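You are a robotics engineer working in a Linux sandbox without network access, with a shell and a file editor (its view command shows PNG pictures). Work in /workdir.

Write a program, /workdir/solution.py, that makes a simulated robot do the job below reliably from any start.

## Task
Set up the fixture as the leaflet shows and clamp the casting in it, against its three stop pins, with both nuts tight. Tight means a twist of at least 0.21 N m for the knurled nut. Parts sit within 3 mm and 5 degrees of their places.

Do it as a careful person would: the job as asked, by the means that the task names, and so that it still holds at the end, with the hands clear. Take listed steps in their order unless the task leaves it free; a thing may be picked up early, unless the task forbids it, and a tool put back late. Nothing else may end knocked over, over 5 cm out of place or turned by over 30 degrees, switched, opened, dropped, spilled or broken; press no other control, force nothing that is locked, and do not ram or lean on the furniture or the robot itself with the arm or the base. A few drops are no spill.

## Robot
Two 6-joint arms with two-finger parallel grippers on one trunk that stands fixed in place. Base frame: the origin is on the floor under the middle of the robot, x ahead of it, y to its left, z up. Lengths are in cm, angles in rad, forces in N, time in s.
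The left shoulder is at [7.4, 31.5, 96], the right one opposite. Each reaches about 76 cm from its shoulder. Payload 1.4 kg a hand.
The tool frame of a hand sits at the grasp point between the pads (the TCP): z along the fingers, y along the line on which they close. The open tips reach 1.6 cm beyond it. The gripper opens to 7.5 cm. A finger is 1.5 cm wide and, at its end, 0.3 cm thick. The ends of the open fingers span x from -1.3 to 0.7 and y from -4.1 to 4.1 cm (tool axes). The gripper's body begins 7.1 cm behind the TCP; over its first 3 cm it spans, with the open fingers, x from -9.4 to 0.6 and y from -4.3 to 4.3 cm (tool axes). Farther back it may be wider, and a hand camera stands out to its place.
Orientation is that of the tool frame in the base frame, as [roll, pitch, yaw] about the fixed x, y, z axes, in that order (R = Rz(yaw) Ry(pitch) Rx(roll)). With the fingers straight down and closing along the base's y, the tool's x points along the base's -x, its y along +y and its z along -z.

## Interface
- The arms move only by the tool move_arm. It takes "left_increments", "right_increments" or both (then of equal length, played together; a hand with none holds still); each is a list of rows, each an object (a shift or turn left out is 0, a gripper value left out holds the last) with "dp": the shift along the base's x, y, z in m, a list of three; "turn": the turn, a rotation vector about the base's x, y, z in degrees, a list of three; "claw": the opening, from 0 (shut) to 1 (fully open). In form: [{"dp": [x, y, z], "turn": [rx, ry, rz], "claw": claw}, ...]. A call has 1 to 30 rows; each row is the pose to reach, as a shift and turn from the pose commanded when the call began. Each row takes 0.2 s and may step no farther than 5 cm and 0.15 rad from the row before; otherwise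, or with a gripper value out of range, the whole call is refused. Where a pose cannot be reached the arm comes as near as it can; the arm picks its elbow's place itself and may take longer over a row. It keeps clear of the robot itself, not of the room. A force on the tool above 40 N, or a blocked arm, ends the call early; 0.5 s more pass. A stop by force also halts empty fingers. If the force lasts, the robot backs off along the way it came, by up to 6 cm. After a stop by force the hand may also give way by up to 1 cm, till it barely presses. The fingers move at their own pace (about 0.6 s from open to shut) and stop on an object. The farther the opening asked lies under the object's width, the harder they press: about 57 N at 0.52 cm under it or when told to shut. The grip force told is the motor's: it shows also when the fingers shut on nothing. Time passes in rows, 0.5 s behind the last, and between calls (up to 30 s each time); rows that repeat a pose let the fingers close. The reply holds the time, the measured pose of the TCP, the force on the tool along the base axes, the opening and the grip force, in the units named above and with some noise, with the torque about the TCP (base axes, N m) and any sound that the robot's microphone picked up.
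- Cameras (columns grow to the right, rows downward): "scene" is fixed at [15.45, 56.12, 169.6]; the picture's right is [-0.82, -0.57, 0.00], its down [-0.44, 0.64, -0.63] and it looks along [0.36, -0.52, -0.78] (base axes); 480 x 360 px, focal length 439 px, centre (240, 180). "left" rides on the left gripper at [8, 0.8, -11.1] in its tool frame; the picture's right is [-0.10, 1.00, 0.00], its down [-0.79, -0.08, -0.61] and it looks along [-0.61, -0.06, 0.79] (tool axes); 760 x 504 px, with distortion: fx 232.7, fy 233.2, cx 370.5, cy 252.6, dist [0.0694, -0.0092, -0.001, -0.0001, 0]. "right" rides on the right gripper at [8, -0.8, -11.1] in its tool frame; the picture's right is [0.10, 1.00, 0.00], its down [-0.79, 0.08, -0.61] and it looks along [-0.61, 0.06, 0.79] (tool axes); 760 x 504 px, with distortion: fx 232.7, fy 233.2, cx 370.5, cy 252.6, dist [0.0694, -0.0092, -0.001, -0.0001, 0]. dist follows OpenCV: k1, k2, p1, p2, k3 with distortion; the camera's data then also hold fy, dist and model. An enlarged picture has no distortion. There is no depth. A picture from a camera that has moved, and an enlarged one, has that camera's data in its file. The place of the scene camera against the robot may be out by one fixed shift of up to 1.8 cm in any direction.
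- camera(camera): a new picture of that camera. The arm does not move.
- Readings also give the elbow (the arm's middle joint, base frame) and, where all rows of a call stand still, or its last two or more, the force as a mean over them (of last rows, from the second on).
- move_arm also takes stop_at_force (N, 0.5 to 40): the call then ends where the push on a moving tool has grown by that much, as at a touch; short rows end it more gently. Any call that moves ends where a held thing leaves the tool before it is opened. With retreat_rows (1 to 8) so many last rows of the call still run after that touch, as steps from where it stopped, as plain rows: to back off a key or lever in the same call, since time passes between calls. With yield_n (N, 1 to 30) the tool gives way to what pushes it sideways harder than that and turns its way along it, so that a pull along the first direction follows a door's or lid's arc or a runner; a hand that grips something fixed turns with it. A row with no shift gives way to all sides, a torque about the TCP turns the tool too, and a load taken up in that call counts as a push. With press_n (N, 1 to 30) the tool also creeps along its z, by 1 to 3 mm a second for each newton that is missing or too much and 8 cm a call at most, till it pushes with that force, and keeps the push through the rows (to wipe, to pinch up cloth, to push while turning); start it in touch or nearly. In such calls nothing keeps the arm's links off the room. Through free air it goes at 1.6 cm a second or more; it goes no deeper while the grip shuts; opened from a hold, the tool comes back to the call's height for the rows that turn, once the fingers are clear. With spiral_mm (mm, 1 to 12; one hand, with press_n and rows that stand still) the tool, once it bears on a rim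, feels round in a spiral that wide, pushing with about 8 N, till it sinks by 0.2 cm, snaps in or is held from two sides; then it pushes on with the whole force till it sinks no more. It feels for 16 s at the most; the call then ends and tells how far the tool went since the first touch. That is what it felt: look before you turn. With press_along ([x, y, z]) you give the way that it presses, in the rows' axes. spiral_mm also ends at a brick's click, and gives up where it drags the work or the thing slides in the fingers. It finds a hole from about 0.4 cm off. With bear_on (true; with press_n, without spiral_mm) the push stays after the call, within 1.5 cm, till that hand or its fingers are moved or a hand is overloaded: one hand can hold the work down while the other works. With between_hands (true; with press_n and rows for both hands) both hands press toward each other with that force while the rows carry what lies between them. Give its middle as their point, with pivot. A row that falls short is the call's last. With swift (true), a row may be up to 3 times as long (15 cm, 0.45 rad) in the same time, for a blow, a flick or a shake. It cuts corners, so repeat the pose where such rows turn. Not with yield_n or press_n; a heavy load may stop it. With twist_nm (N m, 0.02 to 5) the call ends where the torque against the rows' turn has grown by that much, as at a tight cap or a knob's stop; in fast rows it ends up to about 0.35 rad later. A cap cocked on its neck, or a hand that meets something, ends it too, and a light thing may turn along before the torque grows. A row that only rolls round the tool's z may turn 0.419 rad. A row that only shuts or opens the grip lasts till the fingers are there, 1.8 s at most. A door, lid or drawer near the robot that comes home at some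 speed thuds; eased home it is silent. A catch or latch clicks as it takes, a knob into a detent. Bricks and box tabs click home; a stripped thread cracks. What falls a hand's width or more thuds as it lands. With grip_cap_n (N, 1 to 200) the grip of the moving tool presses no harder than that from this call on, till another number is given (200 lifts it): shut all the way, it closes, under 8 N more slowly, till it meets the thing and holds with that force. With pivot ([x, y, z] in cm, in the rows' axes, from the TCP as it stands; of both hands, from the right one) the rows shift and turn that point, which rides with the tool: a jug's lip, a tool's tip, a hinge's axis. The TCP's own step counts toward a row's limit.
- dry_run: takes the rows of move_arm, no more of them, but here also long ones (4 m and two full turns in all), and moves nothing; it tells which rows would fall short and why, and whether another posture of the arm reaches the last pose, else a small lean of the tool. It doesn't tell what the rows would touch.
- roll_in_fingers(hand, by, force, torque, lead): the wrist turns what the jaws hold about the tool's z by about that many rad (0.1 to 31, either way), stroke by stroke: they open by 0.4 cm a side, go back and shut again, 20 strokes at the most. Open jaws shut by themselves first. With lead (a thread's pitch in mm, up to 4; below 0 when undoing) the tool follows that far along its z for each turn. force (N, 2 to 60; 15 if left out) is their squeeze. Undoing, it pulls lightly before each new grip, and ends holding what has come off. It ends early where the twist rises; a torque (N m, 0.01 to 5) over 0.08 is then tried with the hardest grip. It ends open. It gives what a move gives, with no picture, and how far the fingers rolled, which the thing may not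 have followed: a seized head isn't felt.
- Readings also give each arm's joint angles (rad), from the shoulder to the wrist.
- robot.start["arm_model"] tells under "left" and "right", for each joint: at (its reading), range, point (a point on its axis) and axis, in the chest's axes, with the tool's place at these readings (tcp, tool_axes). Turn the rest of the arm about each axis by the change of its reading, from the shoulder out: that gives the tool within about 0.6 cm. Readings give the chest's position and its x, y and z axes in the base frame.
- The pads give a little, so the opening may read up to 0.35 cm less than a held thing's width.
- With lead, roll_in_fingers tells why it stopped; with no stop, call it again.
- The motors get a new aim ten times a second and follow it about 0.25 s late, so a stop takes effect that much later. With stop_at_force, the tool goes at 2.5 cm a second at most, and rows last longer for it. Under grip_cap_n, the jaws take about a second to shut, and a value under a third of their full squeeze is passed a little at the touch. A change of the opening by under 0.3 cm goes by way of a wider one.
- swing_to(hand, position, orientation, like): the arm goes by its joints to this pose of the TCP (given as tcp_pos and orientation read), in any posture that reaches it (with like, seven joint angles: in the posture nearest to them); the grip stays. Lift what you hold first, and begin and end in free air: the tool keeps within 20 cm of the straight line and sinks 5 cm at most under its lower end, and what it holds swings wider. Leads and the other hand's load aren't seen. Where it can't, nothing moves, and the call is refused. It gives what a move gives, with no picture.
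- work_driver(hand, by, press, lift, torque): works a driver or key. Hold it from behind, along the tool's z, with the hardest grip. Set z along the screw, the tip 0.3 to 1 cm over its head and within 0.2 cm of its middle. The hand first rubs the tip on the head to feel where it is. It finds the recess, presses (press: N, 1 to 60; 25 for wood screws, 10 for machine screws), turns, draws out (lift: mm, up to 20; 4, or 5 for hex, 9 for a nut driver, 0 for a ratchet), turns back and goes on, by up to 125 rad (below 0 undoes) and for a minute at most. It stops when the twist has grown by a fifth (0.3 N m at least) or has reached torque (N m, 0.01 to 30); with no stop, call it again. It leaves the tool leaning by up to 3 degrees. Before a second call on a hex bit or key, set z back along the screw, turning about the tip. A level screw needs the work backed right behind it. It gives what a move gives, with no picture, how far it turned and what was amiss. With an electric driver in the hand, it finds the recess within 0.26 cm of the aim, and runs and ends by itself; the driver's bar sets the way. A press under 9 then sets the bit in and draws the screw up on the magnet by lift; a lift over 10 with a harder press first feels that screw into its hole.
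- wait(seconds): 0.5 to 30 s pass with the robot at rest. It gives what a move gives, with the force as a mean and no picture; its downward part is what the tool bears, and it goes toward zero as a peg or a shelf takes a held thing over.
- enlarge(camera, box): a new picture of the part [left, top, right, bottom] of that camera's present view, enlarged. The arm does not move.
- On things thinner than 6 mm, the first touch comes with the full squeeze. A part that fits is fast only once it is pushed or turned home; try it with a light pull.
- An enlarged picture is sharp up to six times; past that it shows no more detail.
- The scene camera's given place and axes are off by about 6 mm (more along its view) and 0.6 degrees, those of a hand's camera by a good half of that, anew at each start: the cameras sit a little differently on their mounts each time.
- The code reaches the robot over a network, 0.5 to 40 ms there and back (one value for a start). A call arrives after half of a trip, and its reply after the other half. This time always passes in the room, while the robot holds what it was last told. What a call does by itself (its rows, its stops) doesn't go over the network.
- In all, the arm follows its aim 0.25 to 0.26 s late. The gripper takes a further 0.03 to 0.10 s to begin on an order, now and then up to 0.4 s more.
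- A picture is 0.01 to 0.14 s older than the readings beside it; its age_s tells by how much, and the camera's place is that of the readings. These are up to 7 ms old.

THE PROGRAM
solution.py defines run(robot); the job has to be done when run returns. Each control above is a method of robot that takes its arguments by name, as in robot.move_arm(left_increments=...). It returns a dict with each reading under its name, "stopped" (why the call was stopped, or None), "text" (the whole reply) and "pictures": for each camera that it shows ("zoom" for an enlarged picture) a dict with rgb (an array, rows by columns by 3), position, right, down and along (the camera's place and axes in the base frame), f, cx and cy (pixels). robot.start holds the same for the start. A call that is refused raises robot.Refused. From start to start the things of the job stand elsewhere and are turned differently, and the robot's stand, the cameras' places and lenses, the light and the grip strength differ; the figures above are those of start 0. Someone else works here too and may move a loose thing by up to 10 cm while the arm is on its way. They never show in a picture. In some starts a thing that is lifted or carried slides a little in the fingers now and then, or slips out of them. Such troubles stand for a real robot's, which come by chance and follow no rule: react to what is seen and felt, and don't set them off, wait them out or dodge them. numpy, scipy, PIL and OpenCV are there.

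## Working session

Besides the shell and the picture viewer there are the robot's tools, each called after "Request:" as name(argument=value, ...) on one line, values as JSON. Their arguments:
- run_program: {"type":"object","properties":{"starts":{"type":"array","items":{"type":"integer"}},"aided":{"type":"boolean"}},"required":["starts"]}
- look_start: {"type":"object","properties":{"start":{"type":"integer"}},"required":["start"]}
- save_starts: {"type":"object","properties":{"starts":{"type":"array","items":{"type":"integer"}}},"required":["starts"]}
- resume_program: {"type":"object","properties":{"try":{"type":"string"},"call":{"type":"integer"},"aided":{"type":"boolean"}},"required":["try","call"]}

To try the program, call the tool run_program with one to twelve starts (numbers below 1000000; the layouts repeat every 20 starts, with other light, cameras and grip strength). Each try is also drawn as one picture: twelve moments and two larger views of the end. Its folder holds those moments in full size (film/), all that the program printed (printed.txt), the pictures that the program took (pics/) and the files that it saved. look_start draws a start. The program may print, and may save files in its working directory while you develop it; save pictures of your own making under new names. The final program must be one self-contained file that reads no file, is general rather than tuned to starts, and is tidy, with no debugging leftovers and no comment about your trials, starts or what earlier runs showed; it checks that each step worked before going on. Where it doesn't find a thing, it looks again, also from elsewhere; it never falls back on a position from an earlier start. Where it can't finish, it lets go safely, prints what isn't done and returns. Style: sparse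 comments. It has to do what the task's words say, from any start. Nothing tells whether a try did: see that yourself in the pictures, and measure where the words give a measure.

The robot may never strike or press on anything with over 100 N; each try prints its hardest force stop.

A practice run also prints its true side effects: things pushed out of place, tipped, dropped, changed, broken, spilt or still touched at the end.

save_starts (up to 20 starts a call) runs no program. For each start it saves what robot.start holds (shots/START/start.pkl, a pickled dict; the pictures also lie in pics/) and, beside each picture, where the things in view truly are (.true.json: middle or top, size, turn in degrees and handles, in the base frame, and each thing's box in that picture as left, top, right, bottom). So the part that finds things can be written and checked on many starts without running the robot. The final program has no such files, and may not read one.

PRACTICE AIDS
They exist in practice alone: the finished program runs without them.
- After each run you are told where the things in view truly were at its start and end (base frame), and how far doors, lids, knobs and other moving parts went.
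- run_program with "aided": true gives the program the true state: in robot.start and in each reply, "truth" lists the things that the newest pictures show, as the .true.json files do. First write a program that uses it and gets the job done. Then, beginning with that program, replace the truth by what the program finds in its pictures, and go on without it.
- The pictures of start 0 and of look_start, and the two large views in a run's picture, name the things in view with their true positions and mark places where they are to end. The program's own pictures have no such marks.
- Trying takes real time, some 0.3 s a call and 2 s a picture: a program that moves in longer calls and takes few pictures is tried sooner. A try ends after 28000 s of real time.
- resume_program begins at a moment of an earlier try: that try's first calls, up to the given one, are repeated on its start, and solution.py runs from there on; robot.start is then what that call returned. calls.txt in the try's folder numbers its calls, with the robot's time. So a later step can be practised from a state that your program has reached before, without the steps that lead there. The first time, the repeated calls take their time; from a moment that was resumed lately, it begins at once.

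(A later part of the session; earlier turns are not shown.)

```bash
cd /workdir; wc -l src/*; cat dev/mk.sh; ls runs | tail -8
```

```text
   100 src/a_base.py
   177 src/b_shapes.py
   227 src/c_vision.py
   219 src/d_parts.py
   332 src/e_arm.py
   248 src/f_sight.py
   208 src/g_hands.py
   353 src/h_strays.py
   213 src/i_job.py
  2077 total
#!/bin/bash
# mk.sh [extra files]: builds solution.py
cd /workdir; for f in src/*.py "$@"; do cat $f; echo; echo; done > solution.py
026_start5
026_start8
027_start8
027_start9
028_start12
028_start4
029_start1
029_start9
```

```bash
cd /workdir; cat src/a_base.py src/b_shapes.py src/c_vision.py
```

```text
"""Sets up the casting fixture as its leaflet shows and clamps the casting in it.

Lengths are in cm. The world frame is the fixture plate's: its origin lies in the middle of the
plate's face, z points up and x runs from the near stud to the far one.
"""
import functools
import itertools

import cv2
import numpy as np
from scipy.optimize import least_squares
from scipy.spatial import ConvexHull
from scipy.spatial.transform import Rotation

X, Y, Z = np.eye(3)


class Trouble(Exception):
    """A step did not work out."""


class Lost(Trouble):
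    """The held thing has left the fingers."""


def vec(*values):
    return np.array(values, float)


def unit(v):
    return v / (np.linalg.norm(v, axis=-1, keepdims=True) + 1e-12)


def norm(v):
    return float(np.linalg.norm(v))


def rot(w):
    return cv2.Rodrigues(np.array(w, float))[0]


def rotvec(matrix):
    return Rotation.from_matrix(matrix).as_rotvec()


def angle_between(a, b):
    return float(np.degrees(np.arccos(np.clip(unit(a) @ unit(b), -1, 1))))


def turn_onto(a, b):
    """The least turn that takes one direction to another."""
    return unit(np.cross(a, b)) * np.radians(angle_between(a, b))


def frame(*axes):
    return Rotation.from_matrix(np.transpose(axes)).as_matrix()


def yawed(degrees):
    return rot(Z * np.radians(degrees))


def wrap(degrees):
    return (degrees + 180.0) % 360.0 - 180.0


def bearing(v):
    return float(np.degrees(np.arctan2(v[1], v[0])))


class Pose:
    def __init__(self, p=(0, 0, 0), R=np.eye(3)):
        self.p, self.R = np.array(p, float), R

    def __call__(self, points):
        return np.asarray(points, float) @ self.R.T + self.p

    def __mul__(self, other):
        return Pose(self(other.p), self.R @ other.R)

    def inverse(self):
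        return Pose(-self.p @ self.R, self.R.T)

    def moved(self, shift, turn=(0, 0, 0)):
        return Pose(self.p + shift, rot(turn) @ self.R)

    def to(self, other):
        """The shift and turn that lead from this pose to the other."""
        return np.r_[other.p - self.p, rotvec(other.R @ self.R.T)]

    def turned_about(self, point, turn):
        return Pose(point + rot(turn) @ (self.p - point), rot(turn) @ self.R)

    @property
    def yaw(self):
        return bearing(self.R[:, 0])

    @property
    def lean(self):
        return angle_between(self.R[:, 2], Z)
# ---------------------------------------------------------------- shapes

def circle(x, y, radius, count=40):
    angles = np.arange(count) * 2 * np.pi / count
    return np.c_[x + radius * np.cos(angles), y + radius * np.sin(angles)]


def rounded(corners):
    """A polygon from (x, y, radius) corners."""
    points = []
    for before, corner, after in zip(np.roll(corners, 1, 0), np.array(corners), np.roll(corners, -1, 0)):
        a, b = unit(before[:2] - corner[:2]), unit(after[:2] - corner[:2])
        half = np.arccos(a @ b) / 2
        middle = corner[:2] + unit(a + b) * corner[2] / np.sin(half)
        first, last = (corner[:2] + v * corner[2] / np.tan(half) - middle for v in (a, b))
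        points += [middle + corner[2] * unit(first + t * (last - first))
                   for t in np.linspace(0, 1, 7 if corner[2] else 1)]
    return np.array(points)


def rectangle(x0, x1, y0, y1, radius=0.0):
    return rounded([(x0, y0, radius), (x1, y0, radius), (x1, y1, radius), (x0, y1, radius)])


def trace(polygon, height, spacing):
    """Points at even steps round a polygon, with their tangents."""
    sides = np.roll(polygon, -1, 0) - polygon
    lengths = np.linalg.norm(sides, axis=1)
    ends = np.cumsum(lengths)
    count = max(int(ends[-1] / spacing), 14)
    at = (np.arange(count) + 0.5) * ends[-1] / count
    side = np.searchsorted(ends, at)
    tangents = unit(sides[side])
    points = polygon[side] + tangents * (at - ends[side] + lengths[side])[:, None]
    return np.c_[points, np.full(count, height)], np.c_[tangents, np.zeros(count)]


def segment(a, b, spacing):
    count = max(int(norm(b - a) / spacing), 1)
    return a + (b - a) * ((np.arange(count) + 0.5) / count)[:, None], np.tile(unit(b - a), (count, 1))


def joined(curves):
    curves = list(curves) + [(np.zeros((0, 3)), np.zeros((0, 3)))]
    return np.vstack([c[0] for c in curves]), np.vstack([c[1] for c in curves])


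class Region:
    """Signed distances to a polygon with holes."""

    def __init__(self, outline, holes=()):
        self.low = outline.min(0) - 1
        self.cell = max(np.ptp(outline, axis=0).max() / 500, 0.015)
        size = ((outline.max(0) + 1 - self.low) / self.cell).astype(int) + 1
        mask = np.zeros(size[::-1], np.uint8)
        for polygon, value in [(outline, 1)] + [(hole, 0) for hole in holes]:
            cv2.fillPoly(mask, [np.round((polygon - self.low) / self.cell * 16).astype(np.int32)], value, shift=4)
        outside, inside = (cv2.distanceTransform(m, cv2.DIST_L2, 5) for m in (1 - mask, mask))
        self.map = (outside - inside + mask) * self.cell

    def distance(self, u, v):
        u, v = (u - self.low[0]) / self.cell, (v - self.low[1]) / self.cell
        i, j = np.clip(v, 0, self.map.shape[0] - 1), np.clip(u, 0, self.map.shape[1] - 1)
        return self.map[(i + 0.5).astype(int), (j + 0.5).astype(int)] + np.hypot(i - v, j - u) * self.cell


class Lathe:
    """A solid of revolution from its (radius, height) profile, which runs up the outside."""

    def __init__(self, profile, at=(0, 0)):
        self.profile, self.at = np.array(profile, float), vec(*at, 0)
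        bore = self.profile.copy()
        bore[bore[:, 0] == 0, 0] = -1
        self.region = Region(bore)
        radius, low, high = self.profile[:, 0].max(), self.profile[:, 1].min(), self.profile[:, 1].max()
        self.bounds = self.at + vec(-radius, -radius, low), self.at + vec(radius, radius, high)

    def distance(self, points):
        points = points - self.at
        return self.region.distance(np.hypot(points[..., 0], points[..., 1]), points[..., 2])

    def edges(self, eye, spacing):
        curves, eye = [], eye - self.at
        for (r0, z0), (r1, z1) in zip(self.profile, np.roll(self.profile, -1, 0)):
            if r0 > 0:
                curves.append(trace(circle(0, 0, r0, 90), z0, spacing))
            if r0 > 0 and z1 - z0 > 0.2:
                graze = (r0 + (r1 - r0) / (z1 - z0) * (eye[2] - z0)) / max(norm(eye[:2]), 1e-6)
                for side in (1, -1) if abs(graze) < 0.9 else ():
                    out = yawed(bearing(eye) + side * np.degrees(np.arccos(graze)))[:, 0]
                    curves.append(segment(r0 * out + z0 * Z, r1 * out + z1 * Z, spacing / 2))
        points, tangents = joined(curves)
        return points + self.at, tangents


class Prism:
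    def __init__(self, outline, low, high, holes=(), marks=()):
        self.outline, self.low, self.high = np.array(outline, float), low, high
        self.drawn = [self.outline, *holes, *marks]
        self.region = Region(self.outline, holes)
        self.bounds = vec(*self.outline.min(0), low), vec(*self.outline.max(0), high)

    def distance(self, points):
        flat = self.region.distance(points[..., 0], points[..., 1])
        upright = np.maximum(self.low - points[..., 2], points[..., 2] - self.high)
        return np.where((flat > 0) & (upright > 0), np.hypot(flat, upright), np.maximum(flat, upright))

    def edges(self, eye, spacing):
        curves = [trace(polygon, self.high, spacing) for polygon in self.drawn]
        curves.append(trace(self.outline, self.low, spacing * 1.5))
        sides = unit(np.roll(self.outline, -1, 0) - self.outline)
        for corner, a, b in zip(self.outline, sides, np.roll(sides, 1, 0)):
            if a @ b < 0.6:
                curves.append(segment(vec(*corner, self.low), vec(*corner, self.high), spacing))
        return joined(curves)


class Hull:
    def __init__(self, points):
        self.planes = np.unique(ConvexHull(points).equations.round(4), axis=0)
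        self.points, self.bounds = points, (points.min(0), points.max(0))

    def distance(self, points):
        return (points @ self.planes[:, :3].T + self.planes[:, 3]).max(-1)


class Body:
    """Solids at a pose."""

    def __init__(self, solids, pose):
        self.solids, self.pose = solids, pose

    def distance(self, points):
        local = self.pose.inverse()(points)
        return np.min([solid.distance(local) for solid in self.solids], 0)

    def corners(self):
        return self.pose([c for solid in self.solids for c in itertools.product(*zip(*solid.bounds))])

    def wires(self):
        """Points on the body's edges and round its sides."""
        return self.pose(joined(solid.edges(eye, 0.5) for solid in self.solids for eye in (99 * X, 99 * Y))[0])

    def hides(self, points, eye, margin):
        inverse = self.pose.inverse()
        points = inverse(points)
        rays = inverse(eye) - points
        hidden = np.zeros(len(points), bool)
        for solid in self.solids:
            with np.errstate(divide='ignore', invalid='ignore'):
                a, b = (solid.bounds[0] - 0.3 - points) / rays, (solid.bounds[1] + 0.3 - points) / rays
            near, far = np.minimum(a, b).max(1).clip(0), np.maximum(a, b).min(1).clip(None, 1)
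            met = np.flatnonzero((near < far) & ~hidden)
            steps = near[met, None] + (far - near)[met, None] * np.linspace(0, 1, 22) ** 1.5
            hidden[met] = solid.distance(points[met, None] + rays[met, None] * steps[..., None]).min(1) < margin
        return hidden

    def edges(self, eye, spacing, others=(), margin=-0.03):
        """The edges that can be seen from the eye, in the body's own frame."""
        local = self.pose.inverse()(eye)
        points, tangents = joined(solid.edges(local, spacing) for solid in self.solids)
        for body in (self, *others):
            seen = ~body.hides(self.pose(points), eye, -0.025 if body is self else margin)
            points, tangents = points[seen], tangents[seen]
        return points, tangents


def share_hidden(points, eye, bodies):
    return np.any([body.hides(points, eye, 0) for body in bodies], 0).mean()


def box(low, high):
    return Hull(np.array(list(itertools.product(*zip(low, high))), float))


def box_under(height):
    return Body([box((-90, -90, height - 5), (90, 90, height))], Pose())
# ---------------------------------------------------------------- pictures

class View:
    """A picture with the pose of its camera (x right, y down, z along)."""

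    def __init__(self, picture, pose):
        self.pose = pose
        self.rgb = picture['rgb']
        self.f = vec(picture['f'], picture.get('fy', picture['f']))
        self.centre = vec(picture['cx'], picture['cy']) - 0.5
        self.dist = picture.get('dist')
        self.size = vec(*self.rgb.shape[1::-1])
        self.bright = np.percentile(self.rgb[::4, ::4], 90)
        self.tone = cv2.GaussianBlur(self.rgb.astype(np.float32) + 40, (0, 0), 0.7)

    def project(self, points, pose=None):
        pose = pose or self.pose
        local = (points - pose.p) @ pose.R
        xy = local[..., :2] / np.maximum(local[..., 2:], 0.05)
        if self.dist is not None:
            k1, k2, p1, p2 = self.dist[:4]
            x, y = xy[..., 0], xy[..., 1]
            r = np.minimum(x * x + y * y, 4.5)
            s = 1 + k1 * r + k2 * r * r
            xy = np.stack([x * s + 2 * p1 * x * y + p2 * (r + 2 * x * x),
                           y * s + 2 * p2 * x * y + p1 * (r + 2 * y * y)], -1)
        return xy * self.f + self.centre

    def rays(self, pixels):
        xy = (np.asarray(pixels, float).reshape(-1, 2) - self.centre) / self.f
        if self.dist is not None:
            xy = cv2.undistortPointsIter(xy[:, None], np.eye(3), np.array(self.dist, float),
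                                         None, None, (3, 20, 1e-9))[:, 0]
        return np.c_[xy, np.ones(len(xy))] @ self.pose.R.T

    def on_plane(self, pixels, height):
        rays = self.rays(pixels)
        return self.pose.p + rays * (height - self.pose.p[2]) / np.minimum(rays[:, 2:], -1e-3)

    def scale(self, point):
        """Pixels per cm at a point."""
        return self.f[0] / max((point - self.pose.p) @ self.pose.R[:, 2], 1.0)

    def shows(self, pixels):
        return ((pixels > 2) & (pixels < self.size - 3)).all(-1)

    def colour(self, points):
        pixels = self.project(points)
        pixels = pixels[self.shows(pixels)]
        return np.median(sample(self.rgb, pixels[None])[0], 0) if len(pixels) else None


class Camera:
    def __init__(self, robot, name):
        self.robot, self.name, self.lens = robot, name, robot.start['pictures'][name]
        self.first_pose = Pose(self.lens['position'], frame(*(self.lens[axis] for axis in ('right', 'down', 'along'))))

    def view(self, pose, point=None, half_width=None):
        """A picture taken from a pose, enlarged round a point if one is given."""
        if point is None:
            return View(self.robot.camera(camera=self.name)['pictures'][self.name], pose)
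        whole = View(self.lens, pose)
        half = np.clip(half_width * whole.scale(point) / whole.size[0], 1 / 12, 0.395) * whole.size
        middle = np.clip(whole.project(point), half, whole.size - half)
        picture = self.robot.enlarge(camera=self.name, box=[round(v) for v in (*middle - half, *middle + half)])
        return View(picture['pictures']['zoom'], pose)


def sample(image, pixels):
    return cv2.remap(image, pixels.astype(np.float32), None, cv2.INTER_LINEAR,
                     borderMode=cv2.BORDER_REPLICATE)


def differences(before, after):
    """How clearly each pixel differs from an earlier view from about the same place, from 0 to 1."""
    greys = [cv2.cvtColor(view.rgb, cv2.COLOR_RGB2GRAY) for view in (after, before)]
    corners = cv2.goodFeaturesToTrack(greys[0], 400, 0.005, 8)
    moved = cv2.calcOpticalFlowPyrLK(*greys, corners, None, maxLevel=4)[0]
    warp = cv2.findHomography(corners, moved, cv2.RANSAC, 1.0)[0]
    old = cv2.warpPerspective(np.log(before.tone), np.eye(3) if warp is None else warp, greys[0].shape[::-1],
                              flags=cv2.INTER_LINEAR | cv2.WARP_INVERSE_MAP, borderMode=cv2.BORDER_REPLICATE)
    new = np.log(after.tone)
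    new -= np.median((new - old)[::4, ::4], (0, 1))
    around = np.ones((3, 3))
    excess = np.maximum(new - cv2.dilate(old, around), cv2.erode(old, around) - new).max(2)
    return np.clip((excess - 0.03) / 0.15, 0, 1)


def edge_field(tone, blur, floor=0.012):
    """Edge directions as doubled angles, of length near 1 on an edge of any contrast."""
    gx, gy = (cv2.Sobel(np.log(tone), cv2.CV_32F, a, b) / 8 for a, b in ((1, 0), (0, 1)))
    xx, yy, xy = (gx * gx).mean(2), (gy * gy).mean(2), (gx * gy).mean(2)
    field = np.dstack([xx - yy, 2 * xy]) / (xx + yy + floor ** 2)[..., None]
    return cv2.GaussianBlur(field, (0, 0), blur)


def doubled(normals):
    return np.stack([normals[..., 0] ** 2 - normals[..., 1] ** 2,
                     2 * normals[..., 0] * normals[..., 1]], -1)


def image_normals(view, points, tangents, camera=None):
    pixels = view.project(points, camera)
    along = unit(view.project(points + 0.01 * tangents, camera) - pixels)
    return pixels, along[..., ::-1] * vec(-1, 1)


def agreement(view, field, points, tangents, shifts, camera=None, even=0.0):
    """How well an enlarged picture's edges agree with a shape's, for each shift of the shape.

    With even near 1 all directions of its edges count alike, so that one straight line is no match.
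    """
    camera = camera or view.pose
    lens = camera.R @ np.array([[view.f[0], 0, 0], [0, view.f[1], 0], [*view.centre, 1]])
    u, v, depth = (np.float32(a)[:, None] + np.float32(b)
                   for a, b in zip((shifts @ lens).T, ((points - camera.p) @ lens).T))
    depth = np.maximum(depth, 0.1)
    normals = doubled(image_normals(view, points, tangents, camera)[1])
    weights = np.exp(3 * normals @ normals.T).mean(1, keepdims=True) ** -even
    found = cv2.remap(field, u / depth, v / depth, cv2.INTER_NEAREST)
    return found.reshape(len(shifts), -1) @ np.float32(normals * weights / weights.sum()).ravel()


def edge_offsets(view, pixels, normals, reach, rising):
    """How far along each normal the likeliest edge lies, and how strong it is."""
    steps = np.arange(-np.ceil(reach) - 1, np.ceil(reach) + 1.1, 0.5)
    line = pixels[:, None] + normals[:, None] * steps[:, None]
    side = normals[:, None, ::-1] * vec(-1, 1)
    profile = sum(sample(view.tone, line + k * side) for k in (-1.2, 0, 1.2)) / 3
    change = profile[:, 2:] - profile[:, :-2]
    slope = np.sqrt((change ** 2).mean(2)) * ~(rising[:, None] & (change.sum(2) < 0))
    before, here, after = slope[:, :-2], slope[:, 1:-1], slope[:, 2:]
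    steps = steps[2:-2]
    contrast = here / profile[:, 2:-2].mean(2)
    merit = np.sqrt(contrast) * ((here >= before) & (here > after)) * np.exp(-0.7 * (steps / reach) ** 2)
    rows, best = np.arange(len(pixels)), merit.argmax(1)
    a, b, c = before[rows, best], here[rows, best], after[rows, best]
    offsets = steps[best] + np.clip(0.25 * (a - c) / np.minimum(a - 2 * b + c, -1e-9), -0.25, 0.25)
    return offsets, contrast[rows, best] * (merit[rows, best] > 0)


class Fit:
    def __init__(self, values, spread, support, count):
        self.values, self.spread, self.support, self.count = values, spread, support, count


def fit_edges(view, model, sigma, reaches, start=None, painted=False):
    """Finds the values for which a model's edges lie on the picture's.

    model(values, frozen) gives the edge points, their tangents, the camera's pose and what it
    needs to give the same points again for values nearby. The values' prior is 0 +- sigma.
    Painted edges lie at height 0 and have their bright side to the right.
    """
    sigma = np.asarray(sigma, float)
    values = np.zeros(len(sigma)) if start is None else np.array(start, float)
    spread, support, count = np.diag(sigma ** 2), 0.0, 0
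    for reach in reaches:
        points, tangents, camera, frozen = model(values, None)
        pixels, normals = image_normals(view, points, tangents, camera)
        keep = view.shows(pixels)
        if keep.sum() < 12:
            return Fit(values, np.diag(sigma ** 2), 0.0, 0)
        pixels, normals = pixels[keep], normals[keep]
        offsets, strength = edge_offsets(view, pixels, normals, reach, painted & (points[keep, 2] == 0))
        slopes = []
        for step in np.diag(sigma * 1e-3):
            points, _, camera, _ = model(values + step, frozen)
            slopes.append(((view.project(points[keep], camera) - pixels) * normals).sum(1) * 1e3)
        slopes = np.array(slopes).T
        trust = np.clip((strength - 0.004) / 0.02, 0, 1)
        change, noise = np.zeros(len(sigma)), max(reach / 4, 0.5)
        for width in (4, 2, 1, 1):
            miss = offsets - slopes @ change
            weight = trust / (1 + (miss / (width * noise)) ** 2) ** 2 / (3 * noise) ** 2
            normal = slopes.T @ (slopes * weight[:, None]) + np.eye(len(sigma))
            change = np.linalg.solve(normal, slopes.T @ (weight * offsets) - values / sigma)
        values = values + change * sigma
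        spread = np.linalg.inv(normal) * np.outer(sigma, sigma)
        agree = (np.abs(offsets - slopes @ change) < max(1.0, reach / 2.5)) & (strength > 0.009)
        support, count = float(agree.mean()), int(agree.sum())
    return Fit(values, spread, support, count)


def reaches(first):
    """Search widths in pixels, from wide to narrow."""
    first = float(np.clip(first, 3, 40))
    return [first, *np.geomspace(first, 1.5, 3 + int(np.log2(first / 1.5) * 1.3))]


def fit_body(view, body, pivot, shifts, turns, others, reach):
    """Fits a body's pose. The columns of shifts and of turns about the pivot are its likely errors."""
    start = body.pose
    spacing = float(np.clip(4 / view.scale(pivot), 0.08, 0.4))

    def posed(values):
        return start.turned_about(pivot, turns @ values[3:]).moved(shifts @ values[:3])

    def model(values, frozen):
        pose = posed(values)
        frozen = frozen or Body(body.solids, pose).edges(view.pose.p, spacing, others, 0.08)
        return pose(frozen[0]), frozen[1] @ pose.R.T, view.pose, frozen

    fit = fit_edges(view, model, np.ones(6), reaches(reach * view.scale(pivot)))
    fit.pose = posed(fit.values)
    return fit


def likely_poses(view, solids, poses, half, step, others=()):
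    """Tries a shape's poses, each shifted about within a level square. The best come first."""
    field = edge_field(view.tone, max(0.55 * step * view.scale(poses[0].p), 0.7))
    tiles = int(np.ceil(half / (25 * step)))
    steps = np.arange(-half / tiles, half / tiles + step / 2, step)
    grid = np.stack(np.meshgrid(steps, steps, [0]), -1).reshape(-1, 3)
    found = []
    for tile in itertools.product(*[np.linspace(-half, half, 2 * tiles + 1)[1::2]] * 2, [0]):
        if not view.shows(view.project(poses[0].p + tile + grid[::7])).any():
            continue
        for pose in (pose.moved(tile) for pose in poses):
            points, tangents = Body(solids, pose).edges(view.pose.p, 3 * step, others)
            if len(points) < 10:
                continue
            some = np.linspace(0, len(points) - 1, min(len(points), 90)).astype(int)
            scores = agreement(view, field, pose(points[some]), tangents[some] @ pose.R.T, grid, even=0.5)
            square = scores.reshape(len(steps), -1)
            peaks = np.flatnonzero((square == cv2.dilate(square, np.ones((7, 7)))) & (square > 0.15))
            found += [(float(scores[k]), pose, grid[k]) for k in peaks]
    return [pose.moved(shift) for _, pose, shift in sorted(found, key=lambda entry: -entry[0])[:400]]
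```

```bash
cd /workdir; cat src/d_parts.py src/e_arm.py
```

```text
# ---------------------------------------------------------------- the fixture and its parts

BENCH = -2.0
BENCH_TOP = Body([box((-18, -56, BENCH - 9), (26, 56, BENCH))], Pose())  # the part of it that is within reach
HOLES = {'rest pad': [(3.9, 3.5), (0.0, -6.0), (-3.9, 3.5)],
         'stop pin': [(5.785, -5.5), (5.785, 7.2), (-2.0, -9.28)],
         'heel post': [(9.8, 3.5), (-9.8, 3.5)]}
PAINT = {'rest pad': (230, 190, 60), 'stop pin': (235, 235, 235), 'heel post': (200, 50, 50)}
RING = (0.935, 1.26)
LABEL = rectangle(-10.8, -9.2, -8.0, -1.0)
STUDS = [(7.0, 3.5), (-7.0, 3.5)]
STUD_TOP = 6.35
STUD_RIM = 6.2
THREAD_START = STUD_TOP - 0.8
SPIGOT = 1.4
TRAY_RIM = 2.25
PLATE = Body([Prism(rectangle(-11.93, 11.93, -12.44, 12.44), BENCH, 0, marks=[
    LABEL[::-1], *(circle(x, y, radius)[::way] for holes in HOLES.values() for x, y in holes
                   for radius, way in zip(RING, (1, -1)))])], Pose())
STUD = [Lathe([(0, 0), (0.39, 0), (0.39, STUD_TOP - 0.15), (0.245, STUD_TOP), (0, STUD_TOP)])]
BOLT = [Lathe([(0, 0), (0.66, 0), (0.66, 0.86), (0, 0.86)])]
BOLTS = list(itertools.product((-10.47, 10.47), (-10.97, 10.97)))


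def rectified(view, middle, steps):
    return sample(view.rgb, view.project(middle + np.stack(np.meshgrid(steps, steps, [0]), -1)[:, :, 0]))


def spot_rings(view, plate):
    """The painted rings found near where the plate's pose puts them, and their pixels."""
    radii = np.hypot(*np.meshgrid(*[np.arange(-9, 10) / 6] * 2))
    pattern = np.exp(-((radii - np.mean(RING)) / 0.25) ** 2).astype(np.float32)
    rings, pixels = [], []
    for ring in np.c_[np.vstack(list(HOLES.values())), np.zeros(8)]:
        flat = rectified(view, plate(ring), np.arange(-20, 21) / 6).max(2).astype(np.float32)
        _, score, _, peak = cv2.minMaxLoc(cv2.matchTemplate(flat, pattern, cv2.TM_CCOEFF_NORMED))
        if score > 0.55:
            rings.append(ring)
            pixels.append(view.project(plate(ring) + vec(peak[0] - 11, peak[1] - 11, 0) / 6))
    return np.array(rings), np.array(pixels)


def spot_plate(view, middle, half, yaws):
    """The plate's likeliest pose near a point, from the picture rectified to the plate's height."""
    def detail(image):
        image = image.astype(np.float32)
        return cv2.GaussianBlur(image, (0, 0), 1.3) - cv2.GaussianBlur(image, (0, 0), 4)

    steps = np.arange(-half - 18, half + 18, 1 / 3)
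    flat = detail(rectified(view, middle, steps))
    paint = [(PLATE.solids[0].outline, (50, 50, 50)), (LABEL, (220, 220, 220))]
    for name, holes in HOLES.items():
        paint += [(circle(x, y, r), c) for x, y in holes for r, c in ((RING[1], PAINT[name]), (RING[0], (50, 50, 50)))]
    best = []
    for yaw in yaws:
        drawing = np.full((432, 432, 3), 120, np.uint8)
        for polygon, colour in paint:
            cv2.fillPoly(drawing, [np.int32((polygon @ yawed(yaw)[:2, :2].T + 18) * 12 + 2)], colour)
        pattern = detail(cv2.resize(drawing, (108, 108), interpolation=cv2.INTER_AREA))
        _, score, _, (i, j) = cv2.minMaxLoc(cv2.matchTemplate(flat, pattern, cv2.TM_CCOEFF_NORMED))
        best.append((score, yaw, i, j))
    score, yaw, i, j = max(best)
    return score, Pose(middle + vec(steps[i] + 18, steps[j] + 18, 0), yawed(yaw))


class Hold:
    """A place on a part's axis to take it by, with the fingers shutting across the axis or along it."""

    def __init__(self, height, width, lengthwise=False):
        self.point, self.width, self.lengthwise = height * Z, width, lengthwise


class Kind:
    """A kind of part. Its origin lies in the face that it rests on, under the place it is held by.

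    Standing, it is taken by the first of its holds (height, width), with the fingertips at the grip's height.
    It is supplied at one of the rests' heights and one of the turns. It rights itself from
    the steady lean, and once dropped it may lie tipped by any of the tumbles' angles.
    """

    def __init__(self, name, count, solids, tint, spots, holds, grip, rests, steady, tumbles,
                 turns=(0,), weight=0.0, balance=(0, 0, 0)):
        self.name, self.count, self.solids, self.tint, self.spots = name, count, solids, tint, spots
        self.width, self.grip = holds[0][1], grip
        self.rests, self.steady, self.tumbles, self.turns = rests, steady, tumbles, turns
        self.weight, self.balance = weight, vec(*balance)
        self.round = len(turns) == 1
        self.skin = Body(solids, Pose()).wires()
        self.head = self.skin[self.skin[:, 2] >= 0]
        self.low, self.high = self.skin[:, 2].min(), self.skin[:, 2].max()
        self.size = np.ptp(self.skin, axis=0).max()
        self.holds = [Hold(*hold) for hold in holds] + [Hold((self.low + self.high) / 2, self.high - self.low, True)]
        self.frame = 0.6 * self.size + (5 if tint == 'black' else 0)

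    def lying(self, spot, axes):
        """The pose in which it rests on a level face, with these axes and its middle over a spot."""
        points = self.skin @ axes.T
        return Pose(spot - vec(*(points.min(0) + points.max(0))[:2] / 2, points[:, 2].min()), axes)

    def ways_to_lie(self, spot, tips):
        yaws = np.linspace(0, 360, int(min(8 * self.size, 60)), endpoint=False)
        return [self.lying(spot, yawed(yaw) @ rot(X * np.radians(tip)))
                for tip in tips for yaw in (yaws[:1] if self.round and tip % 180 == 0 else yaws)]

    def straightening(self, axes, lengthwise):
        """The turn that shutting fingers give it, for its axes in the tool's frame."""
        if self.round and not lengthwise:
            return turn_onto(axes[:, 2], axes[:, 2] * vec(1, 0, 1) + 1e-6 * X)
        line = axes[:, 2 if lengthwise else 1]
        return turn_onto(line * np.copysign(1, line[1]), Y)

    def shows_in(self, view, pose):
        """Whether the picture has this kind's colour where the pose puts it."""
        colour = view.colour(pose(self.spots))
        if colour is None:
            return False
        red, green, blue = colour + 8.0
        tints = {'red': np.log(red / green) / 0.64, 'blue': np.log(blue / red) / 0.44,
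                 'yellow': np.log(min(red, green) / blue) / 0.37}
        if self.tint in tints:
            return tints[self.tint] > 0.5
        return max(tints.values()) < 1 and (self.tint == 'grey' or colour.mean() < 0.6 * view.bright)


def peg(*profile):
    return [Lathe([(0, -SPIGOT), (0.36, -SPIGOT), (0.485, 0.15 - SPIGOT), (0.485, 0), *profile])]


def ring_of(radius, height):
    return np.c_[circle(0, 0, radius, 12), np.full(12, height)]


def slot(x):
    return rounded([(x - 0.7, 4.7, 0.69), (x + 0.7, 4.7, 0.69), (x + 0.7, 10.32, 0.3), (x - 0.7, 10.32, 0.3)])


BOSS = vec(0, -4.92, 0)
BY_SPIGOT = (-0.85, 0.97)
PAD = Kind('rest pad', 3, peg((0.9, 0), (0.9, 1.38), (0, 1.38)), 'yellow', ring_of(0.4, 0.8),
           holds=[(0.7, 1.8), BY_SPIGOT], grip=0.45, rests=[0.0], steady=0, tumbles=(0, 90, 180))
PIN = Kind('stop pin', 3, peg((0.7, 0), (0.7, 3.54), (0.37, 4.0), (0, 4.0)), 'grey', ring_of(0.4, 2.0),
           holds=[(1.8, 1.4), (0.5, 1.4), (3.0, 1.4), BY_SPIGOT], grip=1.9, rests=[0.0], steady=0, tumbles=(0, 90))
POST = Kind('heel post', 2, peg((0.9, 0), (0.9, 2.97), (0.3, 2.97), (0.3, 3.46), (0.18, 3.6), (0, 3.6)),
            'red', ring_of(0.4, 1.5),
            holds=[(1.5, 1.8), (0.4, 1.8), (2.6, 1.8), BY_SPIGOT], grip=1.3, rests=[0.0], steady=0, tumbles=(0, 90))
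WASHER = Kind('washer', 2, [Lathe([(0.495, 0), (1.085, 0), (1.145, 0.06), (1.145, 0.54), (1.085, 0.6), (0.495, 0.6),
                                   (0.435, 0.54), (0.435, 0.06)])], 'grey', ring_of(0.8, 0.6),
              holds=[(0.3, 2.3)], grip=0.05, rests=[-0.2, BENCH + 0.8], steady=45, tumbles=(0, 35))
NUT = Kind('knurled nut', 2, [Lathe([(0.44, 0), (0.87, 0), (0.87, 0.6), (1.475, 0.6), (1.475, 1.78), (0.47, 1.78)])],
           'black', ring_of(0.9, 1.8),
           holds=[(1.2, 3.0)], grip=0.65, rests=[BENCH], steady=15, tumbles=(0, 45, 90, 180))
STRAP = Kind('strap', 2, [Prism([(3.85, -1.1), (3.85, 1.1), (-2.25, 1.1), (-3.85, 0.6), (-3.85, -0.6), (-2.25, -1.1)],
                                0, 1.2, [circle(0, 0, 0.5), circle(2.85, 0, 0.42)])], 'blue', ring_of(0.8, 1.2),
             holds=[(0.6, 2.2)], grip=0.35, rests=[-0.4], steady=45, tumbles=(0, 90), turns=range(-24, 25, 8))
CASTING = Kind('casting', 1, [
    Prism(rounded([(-5, -8.5, 1.4), (5, -8.5, 1.4), (5, 8.5, 1.3), (1.77, 8.5, 0.7), (0.72, 6.6, 0),
                   (-5, 6.01, 0.4)]) - BOSS[:2], 0, 1.58, [slot(2.01), slot(-2.01)]),
    Lathe([(0.9, 1.58), (2.25, 1.58), (1.96, 4.6), (0.95, 4.6)])], 'grey', ring_of(3.0, 1.6),
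    holds=[(3.1, 4.3)], grip=2.4, rests=[BENCH], steady=0, tumbles=(0,), turns=range(-20, 21, 5),
    weight=6.7, balance=(0.15, 3.6, 1.1))
SUPPLY = {'left': [PAD, PIN, POST, WASHER, NUT], 'right': [CASTING, STRAP]}


class Thing(Body):
    def __init__(self, kind, pose):
        super().__init__(kind.solids, pose)
        self.kind = kind

    @property
    def middle(self):
        return self.corners().mean(0)

    @property
    def heights(self):
        return self.pose(self.kind.skin)[:, 2]

    @property
    def cover(self):
        """What hides an upright part's spigot, if it has one."""
        return [box_under(self.pose.p[2] - 0.2)] if self.pose.lean < 10 else []

    def overlaps(self, other, view):
        """Whether two finds fill the same space or the same spot of a picture."""
        return (min(a.distance(b.pose(b.kind.spots)).min() for a, b in ((self, other), (other, self))) < 0.15
                or norm(view.project(self.middle) - view.project(other.middle)) < 0.6 * view.scale(self.middle))


# ---------------------------------------------------------------- the hand

OPENING = 7.5
PINCH = vec(0.2, 0, 1.6)
DOWN = np.diag([-1.0, 1.0, -1.0])
FINGER = [(1.6, -0.55, 0.5, 0.28), (-1.18, -3.1, 0.55, 0.75), (-3.8, -5.9, 0.55, 1.83), (-6.5, -9.4, 0.6, 3.0)]
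FINGER_EDGES = [((0.452, 0, 1.603), (-0.8, -0.039, 1.327), 8), ((-0.8, -0.039, 1.327), (-3.44, 0.087, -1.67), 22),
                ((0.452, 0, 1.603), (0.52, 0.265, 1.618), 4), ((0.52, 0.265, 1.618), (0.538, 0.744, -1.176), 18),
                ((0.538, 0.744, -1.176), (0.554, 1.827, -3.82), 22)]


@functools.lru_cache
def hand_solids(opening):
    fingers = [Hull(np.array([(x, side * (opening / 2 + y), z) for z, back, front, thick in FINGER[k:k + 2]
                              for x in (back, front) for y in (0, thick)]))
               for side in (1, -1) for k in range(3)]
    return fingers + [box((-9.4, -4.5, -18), (0.6, 4.5, -6.5))]


def finger_edges(opening):
    return joined((mirror * (np.linspace(a, b, count + 6)[3:-3] + Y * opening / 2),
                   np.tile(mirror * unit(np.subtract(b, a)), (count, 1)))
                  for mirror in (vec(1, 1, 1), vec(1, -1, 1)) for a, b, count in FINGER_EDGES)


def attitude(heading, tilt):
    """The tool's axes with the fingers pointing down and, by the tilt, toward the heading."""
    return yawed(heading) @ rot(-Y * np.radians(tilt)) @ DOWN


def pinching(point, heading, tilt):
    return Pose(point, attitude(heading, tilt)) * Pose(-PINCH)
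# ---------------------------------------------------------------- the arms

JOINTS = [0, 1, 3, 4, 5, 6]
STIFFNESS = vec(80, 80, 80, 20, 10, 10) * 100
FRICTION = np.radians([0.28, 0.8, 0.45, 0.42, 0.38, 0.32])
SCATTER = np.radians([0.08, 0.16, 0.35, 0.26, 0.11, 0.07])
BACKLASH = np.radians([0.155, 0, 0, 0, 0, 0])
ELBOW_BENT = 0.72  # a straighter arm sways in a way that the readings do not show


class Chain:
    """An arm's six joints, from the robot's own model."""

    def __init__(self, model, chest):
        self.home = np.array(model['at'])[JOINTS]
        self.low, self.high = np.array(model['range'])[JOINTS].T + vec(0.07, -0.07)[:, None]
        self.low[2] = ELBOW_BENT
        self.points = chest(np.array(model['point'])[JOINTS])
        self.axes = unit(np.array(model['axis'])[JOINTS]) @ chest.R.T
        self.tool = chest * Pose(model['tcp'], frame(*model['tool_axes']))

    def forward(self, angles):
        """The tool's pose and its Jacobian."""
        link, axes, points = Pose(), np.zeros((6, 3)), np.zeros((6, 3))
        for k, turn in enumerate(self.axes * (angles - self.home)[:, None]):
            axes[k], points[k] = link.R @ self.axes[k], link(self.points[k])
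            matrix = rot(turn)
            link = link * Pose(self.points[k] - matrix @ self.points[k], matrix)
        pose = link * self.tool
        return pose, np.vstack([np.cross(axes, pose.p - points).T, axes.T])

    def solve(self, goal, angles):
        """The joint angles nearest to a pose, and what they miss it by. The place counts most."""
        weights = vec(1, 1, 1, 6, 6, 6)
        for _ in range(40):
            pose, jacobian = self.forward(angles)
            miss, jacobian = pose.to(goal) * weights, jacobian * weights[:, None]
            free = np.ones(6)
            for _ in range(2):
                used = jacobian * free
                step = np.linalg.solve(used.T @ used + 0.3 * np.eye(6), used.T @ miss)
                free *= ~((angles <= self.low) & (step < 0) | (angles >= self.high) & (step > 0))
                if free.all():
                    break
            if np.abs(step).max() < 2e-5:
                break
            angles = np.clip(angles + step / max(1, np.abs(step).max() / 0.3), self.low, self.high)
        return angles, norm(miss)


class Friction:
    """How far each joint's aim has to lead it before it moves: a middle and a half width."""

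    def __init__(self):
        self.state = np.c_[np.zeros(6), FRICTION]
        self.spread = np.diag([0.3, 0.3]) ** 2 * FRICTION[:, None, None] ** 2

    def lead(self, way):
        return self.state[:, 0] + way * self.state[:, 1]

    def learn(self, way, lead, travel):
        drift = np.diag([0.03 ** 2 + 0.15 ** 2 * travel, 0.02 ** 2 + 0.08 ** 2 * travel])
        self.spread += drift * FRICTION[:, None, None] ** 2
        for k in np.flatnonzero(way):
            row = vec(1, way[k])
            gain = self.spread[k] @ row / (row @ self.spread[k] @ row + (1.2 * SCATTER[k]) ** 2)
            self.state[k] += gain * np.clip(lead[k] - row @ self.state[k], -3 * SCATTER[k], 3 * SCATTER[k])
            self.spread[k] -= np.outer(gain, row @ self.spread[k])
        self.state[:, 1] = np.clip(self.state[:, 1], 0.5 * FRICTION, 2.5 * FRICTION)


class Arm:
    """Moves an arm in the plate's frame. Pictures of the plate correct what the motors read."""

    def __init__(self, robot, side, base):
        start = robot.start
        self.robot, self.side, self.base = robot, side, base
        self.sign = 1 if side == 'left' else -1
        self.chain = Chain(start['arm_model'][side], Pose(start['chest position'], frame(*start['chest axes'])))
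        self.reading = start
        self.motors = self.read_motors()
        self.aim, self.lag, self.adrift = self.motors.copy(), np.zeros(6), True
        self.friction = Friction()
        self.opening = OPENING
        self.camera = Camera(robot, side)
        self.mount = self.read_pose().inverse() * self.camera.first_pose
        self.casing = [box(vec(7.6, 0.8 * self.sign - 1.4, -13.6), vec(10.5, 0.8 * self.sign + 1.4, -10.7)),
                       box(vec(0, 0.8 * self.sign - 0.7, -16), vec(9.5, 0.8 * self.sign + 0.7, -12))]
        # Errors: six joint offsets, six sags, then the shift and turn of the base.
        self.errors = np.zeros(12)
        self.spread = np.diag(np.r_[np.radians([0.5, 0.7, 0.7, 2, 2, 2, 0.01, 0.8, 0.8, 1.5, 1.5, 1.5]),
                                    1.5, 1.5, 1.5, np.radians([0.3, 0.3, 2])] ** 2)
        self.held, self.in_hand, self.clasp, self.load = None, None, 0.0, 0.0
        self.other = None

    def read(self, name):
        return np.array(self.reading[f'{self.side}_{name}'], float)

    @property
    def width(self):
        return float(self.read('gripper_width'))

    def read_pose(self):
        return Pose(self.read('tcp_pos'), Rotation.from_euler('xyz', self.read('orientation')).as_matrix())

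    def read_motors(self):
        """The joint angles, refined by the tool's place, which is told with more digits."""
        angles = self.read('joint angles')[JOINTS]
        pose, jacobian = self.chain.forward(angles)
        slopes = jacobian[:3]
        return angles + slopes.T @ np.linalg.solve(slopes @ slopes.T + 400 * np.eye(3), self.read('tcp_pos') - pose.p)

    def error_terms(self, angles):
        return np.c_[np.eye(6), np.diag(self.chain.forward(angles)[1][2] / vec(50, 50, 50, 20, 20, 20))]

    @property
    def angles(self):
        return self.motors + self.lag + self.error_terms(self.motors) @ self.errors

    @property
    def pose(self):
        return self.base * self.chain.forward(self.angles)[0]

    def jacobian(self, point, angles=None):
        """How the joints shift and turn a point of the tool's frame."""
        pose, jacobian = self.chain.forward(self.angles if angles is None else angles)
        shift, turn = self.base.R @ jacobian[:3], self.base.R @ jacobian[3:]
        return np.vstack([shift + np.cross(turn.T, self.base.R @ pose.R @ point).T, turn])

    def hand(self, pose=None, opening=None):
        opening = self.width if opening is None else opening
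        return Body(hand_solids(round(opening, 1)) + self.casing, pose or self.pose)

    def solve(self, goal, start=None):
        return self.chain.solve(self.base.inverse() * goal, self.angles if start is None else start)

    def facing(self, point):
        """The heading from the shoulder to a point."""
        return bearing(point - self.base(self.chain.points[0]))

    # -- pictures

    def look(self, point=None, half_width=None):
        return self.camera.view(self.pose * self.mount, point, half_width)

    def doubt(self, camera):
        """How the errors move the camera, and the spread of its pose."""
        lever = np.cross(np.eye(3), camera.p - self.base.p).T
        slopes = np.c_[self.jacobian(self.mount.p) @ self.error_terms(self.motors),
                       np.block([[np.eye(3), lever], [np.zeros((3, 3)), np.eye(3)]])]
        return slopes, slopes @ self.spread @ slopes.T + np.diag([0.005] * 3 + [0.0003] * 3) ** 2

    def correct(self, camera, change, remaining):
        """Takes in a measured change to the camera's pose, with the spread that remains."""
        slopes, spread = self.doubt(camera)
        gain = self.spread @ slopes.T @ np.linalg.inv(spread)
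        self.spread -= gain @ (spread - remaining) @ gain.T
        update = gain @ change
        self.errors += update[:12]
        self.base = self.base.moved(update[12:15], update[15:])

    def unsettle(self, degrees):
        self.spread[:6, :6] += np.diag(np.radians(degrees * vec(0.4, 0.4, 0.4, 1, 1, 1)) ** 2)

    # -- motion

    def call(self, control, **arguments):
        """Works a control. Both arms take the readings, as an arm at rest creeps."""
        reading = getattr(self.robot, control)(**arguments)
        self.take_reading(reading)
        self.other.take_reading(reading)

    def take_reading(self, reading):
        self.reading = reading
        moved = self.read_motors() - self.motors
        self.motors = self.motors + moved
        self.lag = np.clip(self.lag - moved, -BACKLASH, BACKLASH)
        self.unsettle(0.03 + 0.6 * np.sqrt(norm(moved)) * min(1, 10 * norm(moved)))

    def anchor(self):
        """Commands the present pose outright, so that later increments start from a known pose."""
        aim = self.motors + self.friction.lead(0) + self.bearing_lead(self.angles, None)
        pose = self.chain.forward(aim)[0]
        try:
            self.call('swing_to', hand=self.side, position=list(pose.p), like=list(np.insert(aim, 2, 0)),
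                      orientation=list(Rotation.from_matrix(pose.R).as_euler('xyz')))
            self.aim, self.adrift = aim, False
        except self.robot.Refused:
            pass

    def send(self, aims, opening=None, **options):
        """Plays a list of joint aims. Tells whether it got through them without a stop."""
        aims = self.spaced(aims)
        if opening is not None:
            self.opening, aims = opening, [self.aim] + aims
        for first in range(0, len(aims), 30):
            start, batch = self.chain.forward(self.aim)[0], aims[first:first + 30]
            changes = [start.to(self.chain.forward(aim)[0]) for aim in batch]
            rows = [{'dp': list(change[:3] / 100), 'turn': list(np.degrees(change[3:])),
                     'claw': float(np.clip(self.opening / OPENING, 0, 1))} for change in changes]
            self.call('move_arm', **{f'{self.side}_increments': rows}, **options)
            self.aim = batch[-1]
            if self.reading['stopped']:
                self.aim, self.adrift = self.motors + self.friction.lead(0), True
            if self.held and self.width < self.clasp - 0.6:
                self.clasp = self.width
                raise Lost(f'the {self.held.kind.name} has slipped in the fingers')
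            if self.reading['stopped']:
                return False
        return True

    def bearing_lead(self, angles, push):
        """The lead that carries the load and makes a push: a point of the tool's frame and its wrench."""
        torque = np.zeros(6)
        if self.load:
            torque += self.jacobian(self.in_hand(self.held.kind.balance), angles)[2] * self.load
        if push:
            torque += self.jacobian(push[0], angles).T @ np.pad(push[1], (0, 6 - len(push[1])))
        return torque / STIFFNESS

    def drive(self, path, touching=False, push=None, opening=None, **options):
        """Leads the joints along a path of angles, with friction and backlash taken up ahead."""
        before, start, lag, way, aims = self.angles, self.motors, self.lag, np.zeros(6), []
        offset = self.error_terms(self.motors) @ self.errors
        for angles in path:
            way = np.clip(way + (angles - before) / (0.6 * SCATTER), -1, 1)
            lag = np.where(np.abs(way) == 1, -way * BACKLASH, lag)
            offset = self.error_terms(angles - offset) @ self.errors
            before, bearing_lead = angles, self.bearing_lead(angles, push)
            aims.append(angles - offset - lag + self.friction.lead(way) + bearing_lead)
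        if not self.send(aims + aims[-1:], opening, **options):
            return False
        if not touching and not push:
            slid = (np.abs(way) == 1) & ((np.abs(self.motors - start) > 0.5 * SCATTER) | (np.abs(path[-1] - self.angles) > SCATTER))
            self.friction.learn(way * slid, self.aim - self.motors - bearing_lead, norm(self.motors - start))
        return True

    def relax(self, opening=None):
        """Takes all push off the tool where it stands."""
        self.drive([self.angles], touching=True, opening=opening)

    def wiggle(self, push, degrees):
        """Rocks the wrist round in a small circle while pushing."""
        middle = self.motors + self.friction.lead(vec(0, 1, 0, 0, 0, 0)) + self.bearing_lead(self.angles, push)
        size = self.friction.state[:, 1] + np.radians(degrees) * vec(0, 0, 0, 1, 1.6, 0)
        self.send([middle + size * vec(0, 0, 0, np.cos(angle), np.sin(angle), 0)
                   for angle in np.arange(7) * np.pi / 3] + [middle])

    def spaced(self, aims):
        result = [self.aim]
        for aim in aims:
            change = self.chain.forward(result[-1])[0].to(self.chain.forward(aim)[0])
            result += list(np.linspace(result[-1], aim, 2 + int(max(norm(change[:3]) / 4, norm(change[3:]) / 0.145)))[1:])
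        return result[1:]

    def line(self, goal, step=1.5, start=None):
        """Joint angles along a straight line."""
        path = [self.angles if start is None else start]
        first = self.base * self.chain.forward(path[0])[0]
        change = first.to(goal)
        count = 1 + int(max(norm(change[:3]) / step, norm(change[3:]) / 0.1))
        for share in np.arange(1, count + 1) / count:
            path.append(self.solve(first.moved(share * change[:3], share * change[3:]), path[-1])[0])
        return path[1:]

    def go(self, goal, step=1.5, **options):
        return self.drive(self.line(goal, step), **options)

    def easy_posture(self, point):
        """Joint angles at a point with the wrist far from its limits, to start a solution from."""
        return self.solve(pinching(point, self.facing(point), 35))[0]

    def route(self, goal, height):
        """Joint angles that lead up to a height, across and down to a goal."""
        here, above = self.pose, goal.moved(Z * max(height - goal.p[2], 0))
        path = self.line(here.moved(Z * max(height - here.p[2], 0)), 2.5)
        over = self.solve(above, self.easy_posture(above.p))[0]
        for angles in np.linspace(path[-1], over, 2 + int(max(np.abs(over - path[-1]) * vec(16, 16, 12, 10, 10, 10))))[1:]:
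            pose = self.base * self.chain.forward(angles)[0]
            dip = height - 1 - pose.p[2]
            path.append(self.solve(pose.moved(dip * Z), angles)[0] if dip > 0 else angles)
        return path + self.line(goal, 2.0, over)

    def travel(self, goal, height, opening=None):
        for _ in range(3):
            if self.adrift:
                if self.pose.p[2] < height:
                    self.go(self.pose.moved((height - self.pose.p[2]) * Z), touching=True)
                self.anchor()
            if self.drive(self.route(goal, height), opening=opening):
                return
        raise Trouble(f'the {self.side} arm is blocked')

    def follow(self, poses, **options):
        path = [self.angles]
        for pose in poses:
            path.append(self.solve(pose, path[-1])[0])
        return self.drive(path[1:], **options)

    def miss(self, goal, point):
        here = self.pose
        return np.r_[goal(point) - here(point), here.to(goal)[3:]]

    def nudge(self, goal, point, tolerance):
        """One fine step toward a pose, by the joints that make it most surely.

        The tolerance holds for the shift of a point of the tool's frame and for the turn.
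        """
        miss, jacobian = self.miss(goal, point) / tolerance, self.jacobian(point) / tolerance[:, None]
        leverage = np.linalg.norm(jacobian, axis=0)
        options = []
        for free in itertools.product((0, 1), repeat=6):
            used = jacobian * free
            step = np.linalg.solve(used.T @ used + np.diag((0.1 * leverage) ** 2), used.T @ miss)
            doubt = np.hypot(0.6 * SCATTER + 0.3 * BACKLASH, 0.1 * step) * free
            options.append((norm(used @ step - miss) ** 2 + norm(leverage * doubt) ** 2, free, step))
        _, free, step = min(options)
        return any(free) and self.drive([self.angles + step])

    def settle(self, goal, point, tolerance):
        """Takes fine steps toward a pose till it is reached or the hand is blocked."""
        stalls = 0
        for slack in np.geomspace(1, 2, 14):
            miss = self.miss(goal, point)
            share = np.abs(miss / tolerance / slack)
            if norm(share[:2]) < 1.2 and share[2:].max() < 1.5 or stalls > 1 or not self.nudge(goal, point, tolerance):
                break
            stalls += norm(self.miss(goal, point)[:3]) > max(0.35, norm(miss[:3]) - 0.05) and norm(miss[:3]) > 0.35

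    def grip(self, opening, **options):
        self.send([self.aim], opening, **options)
        return self.width
```

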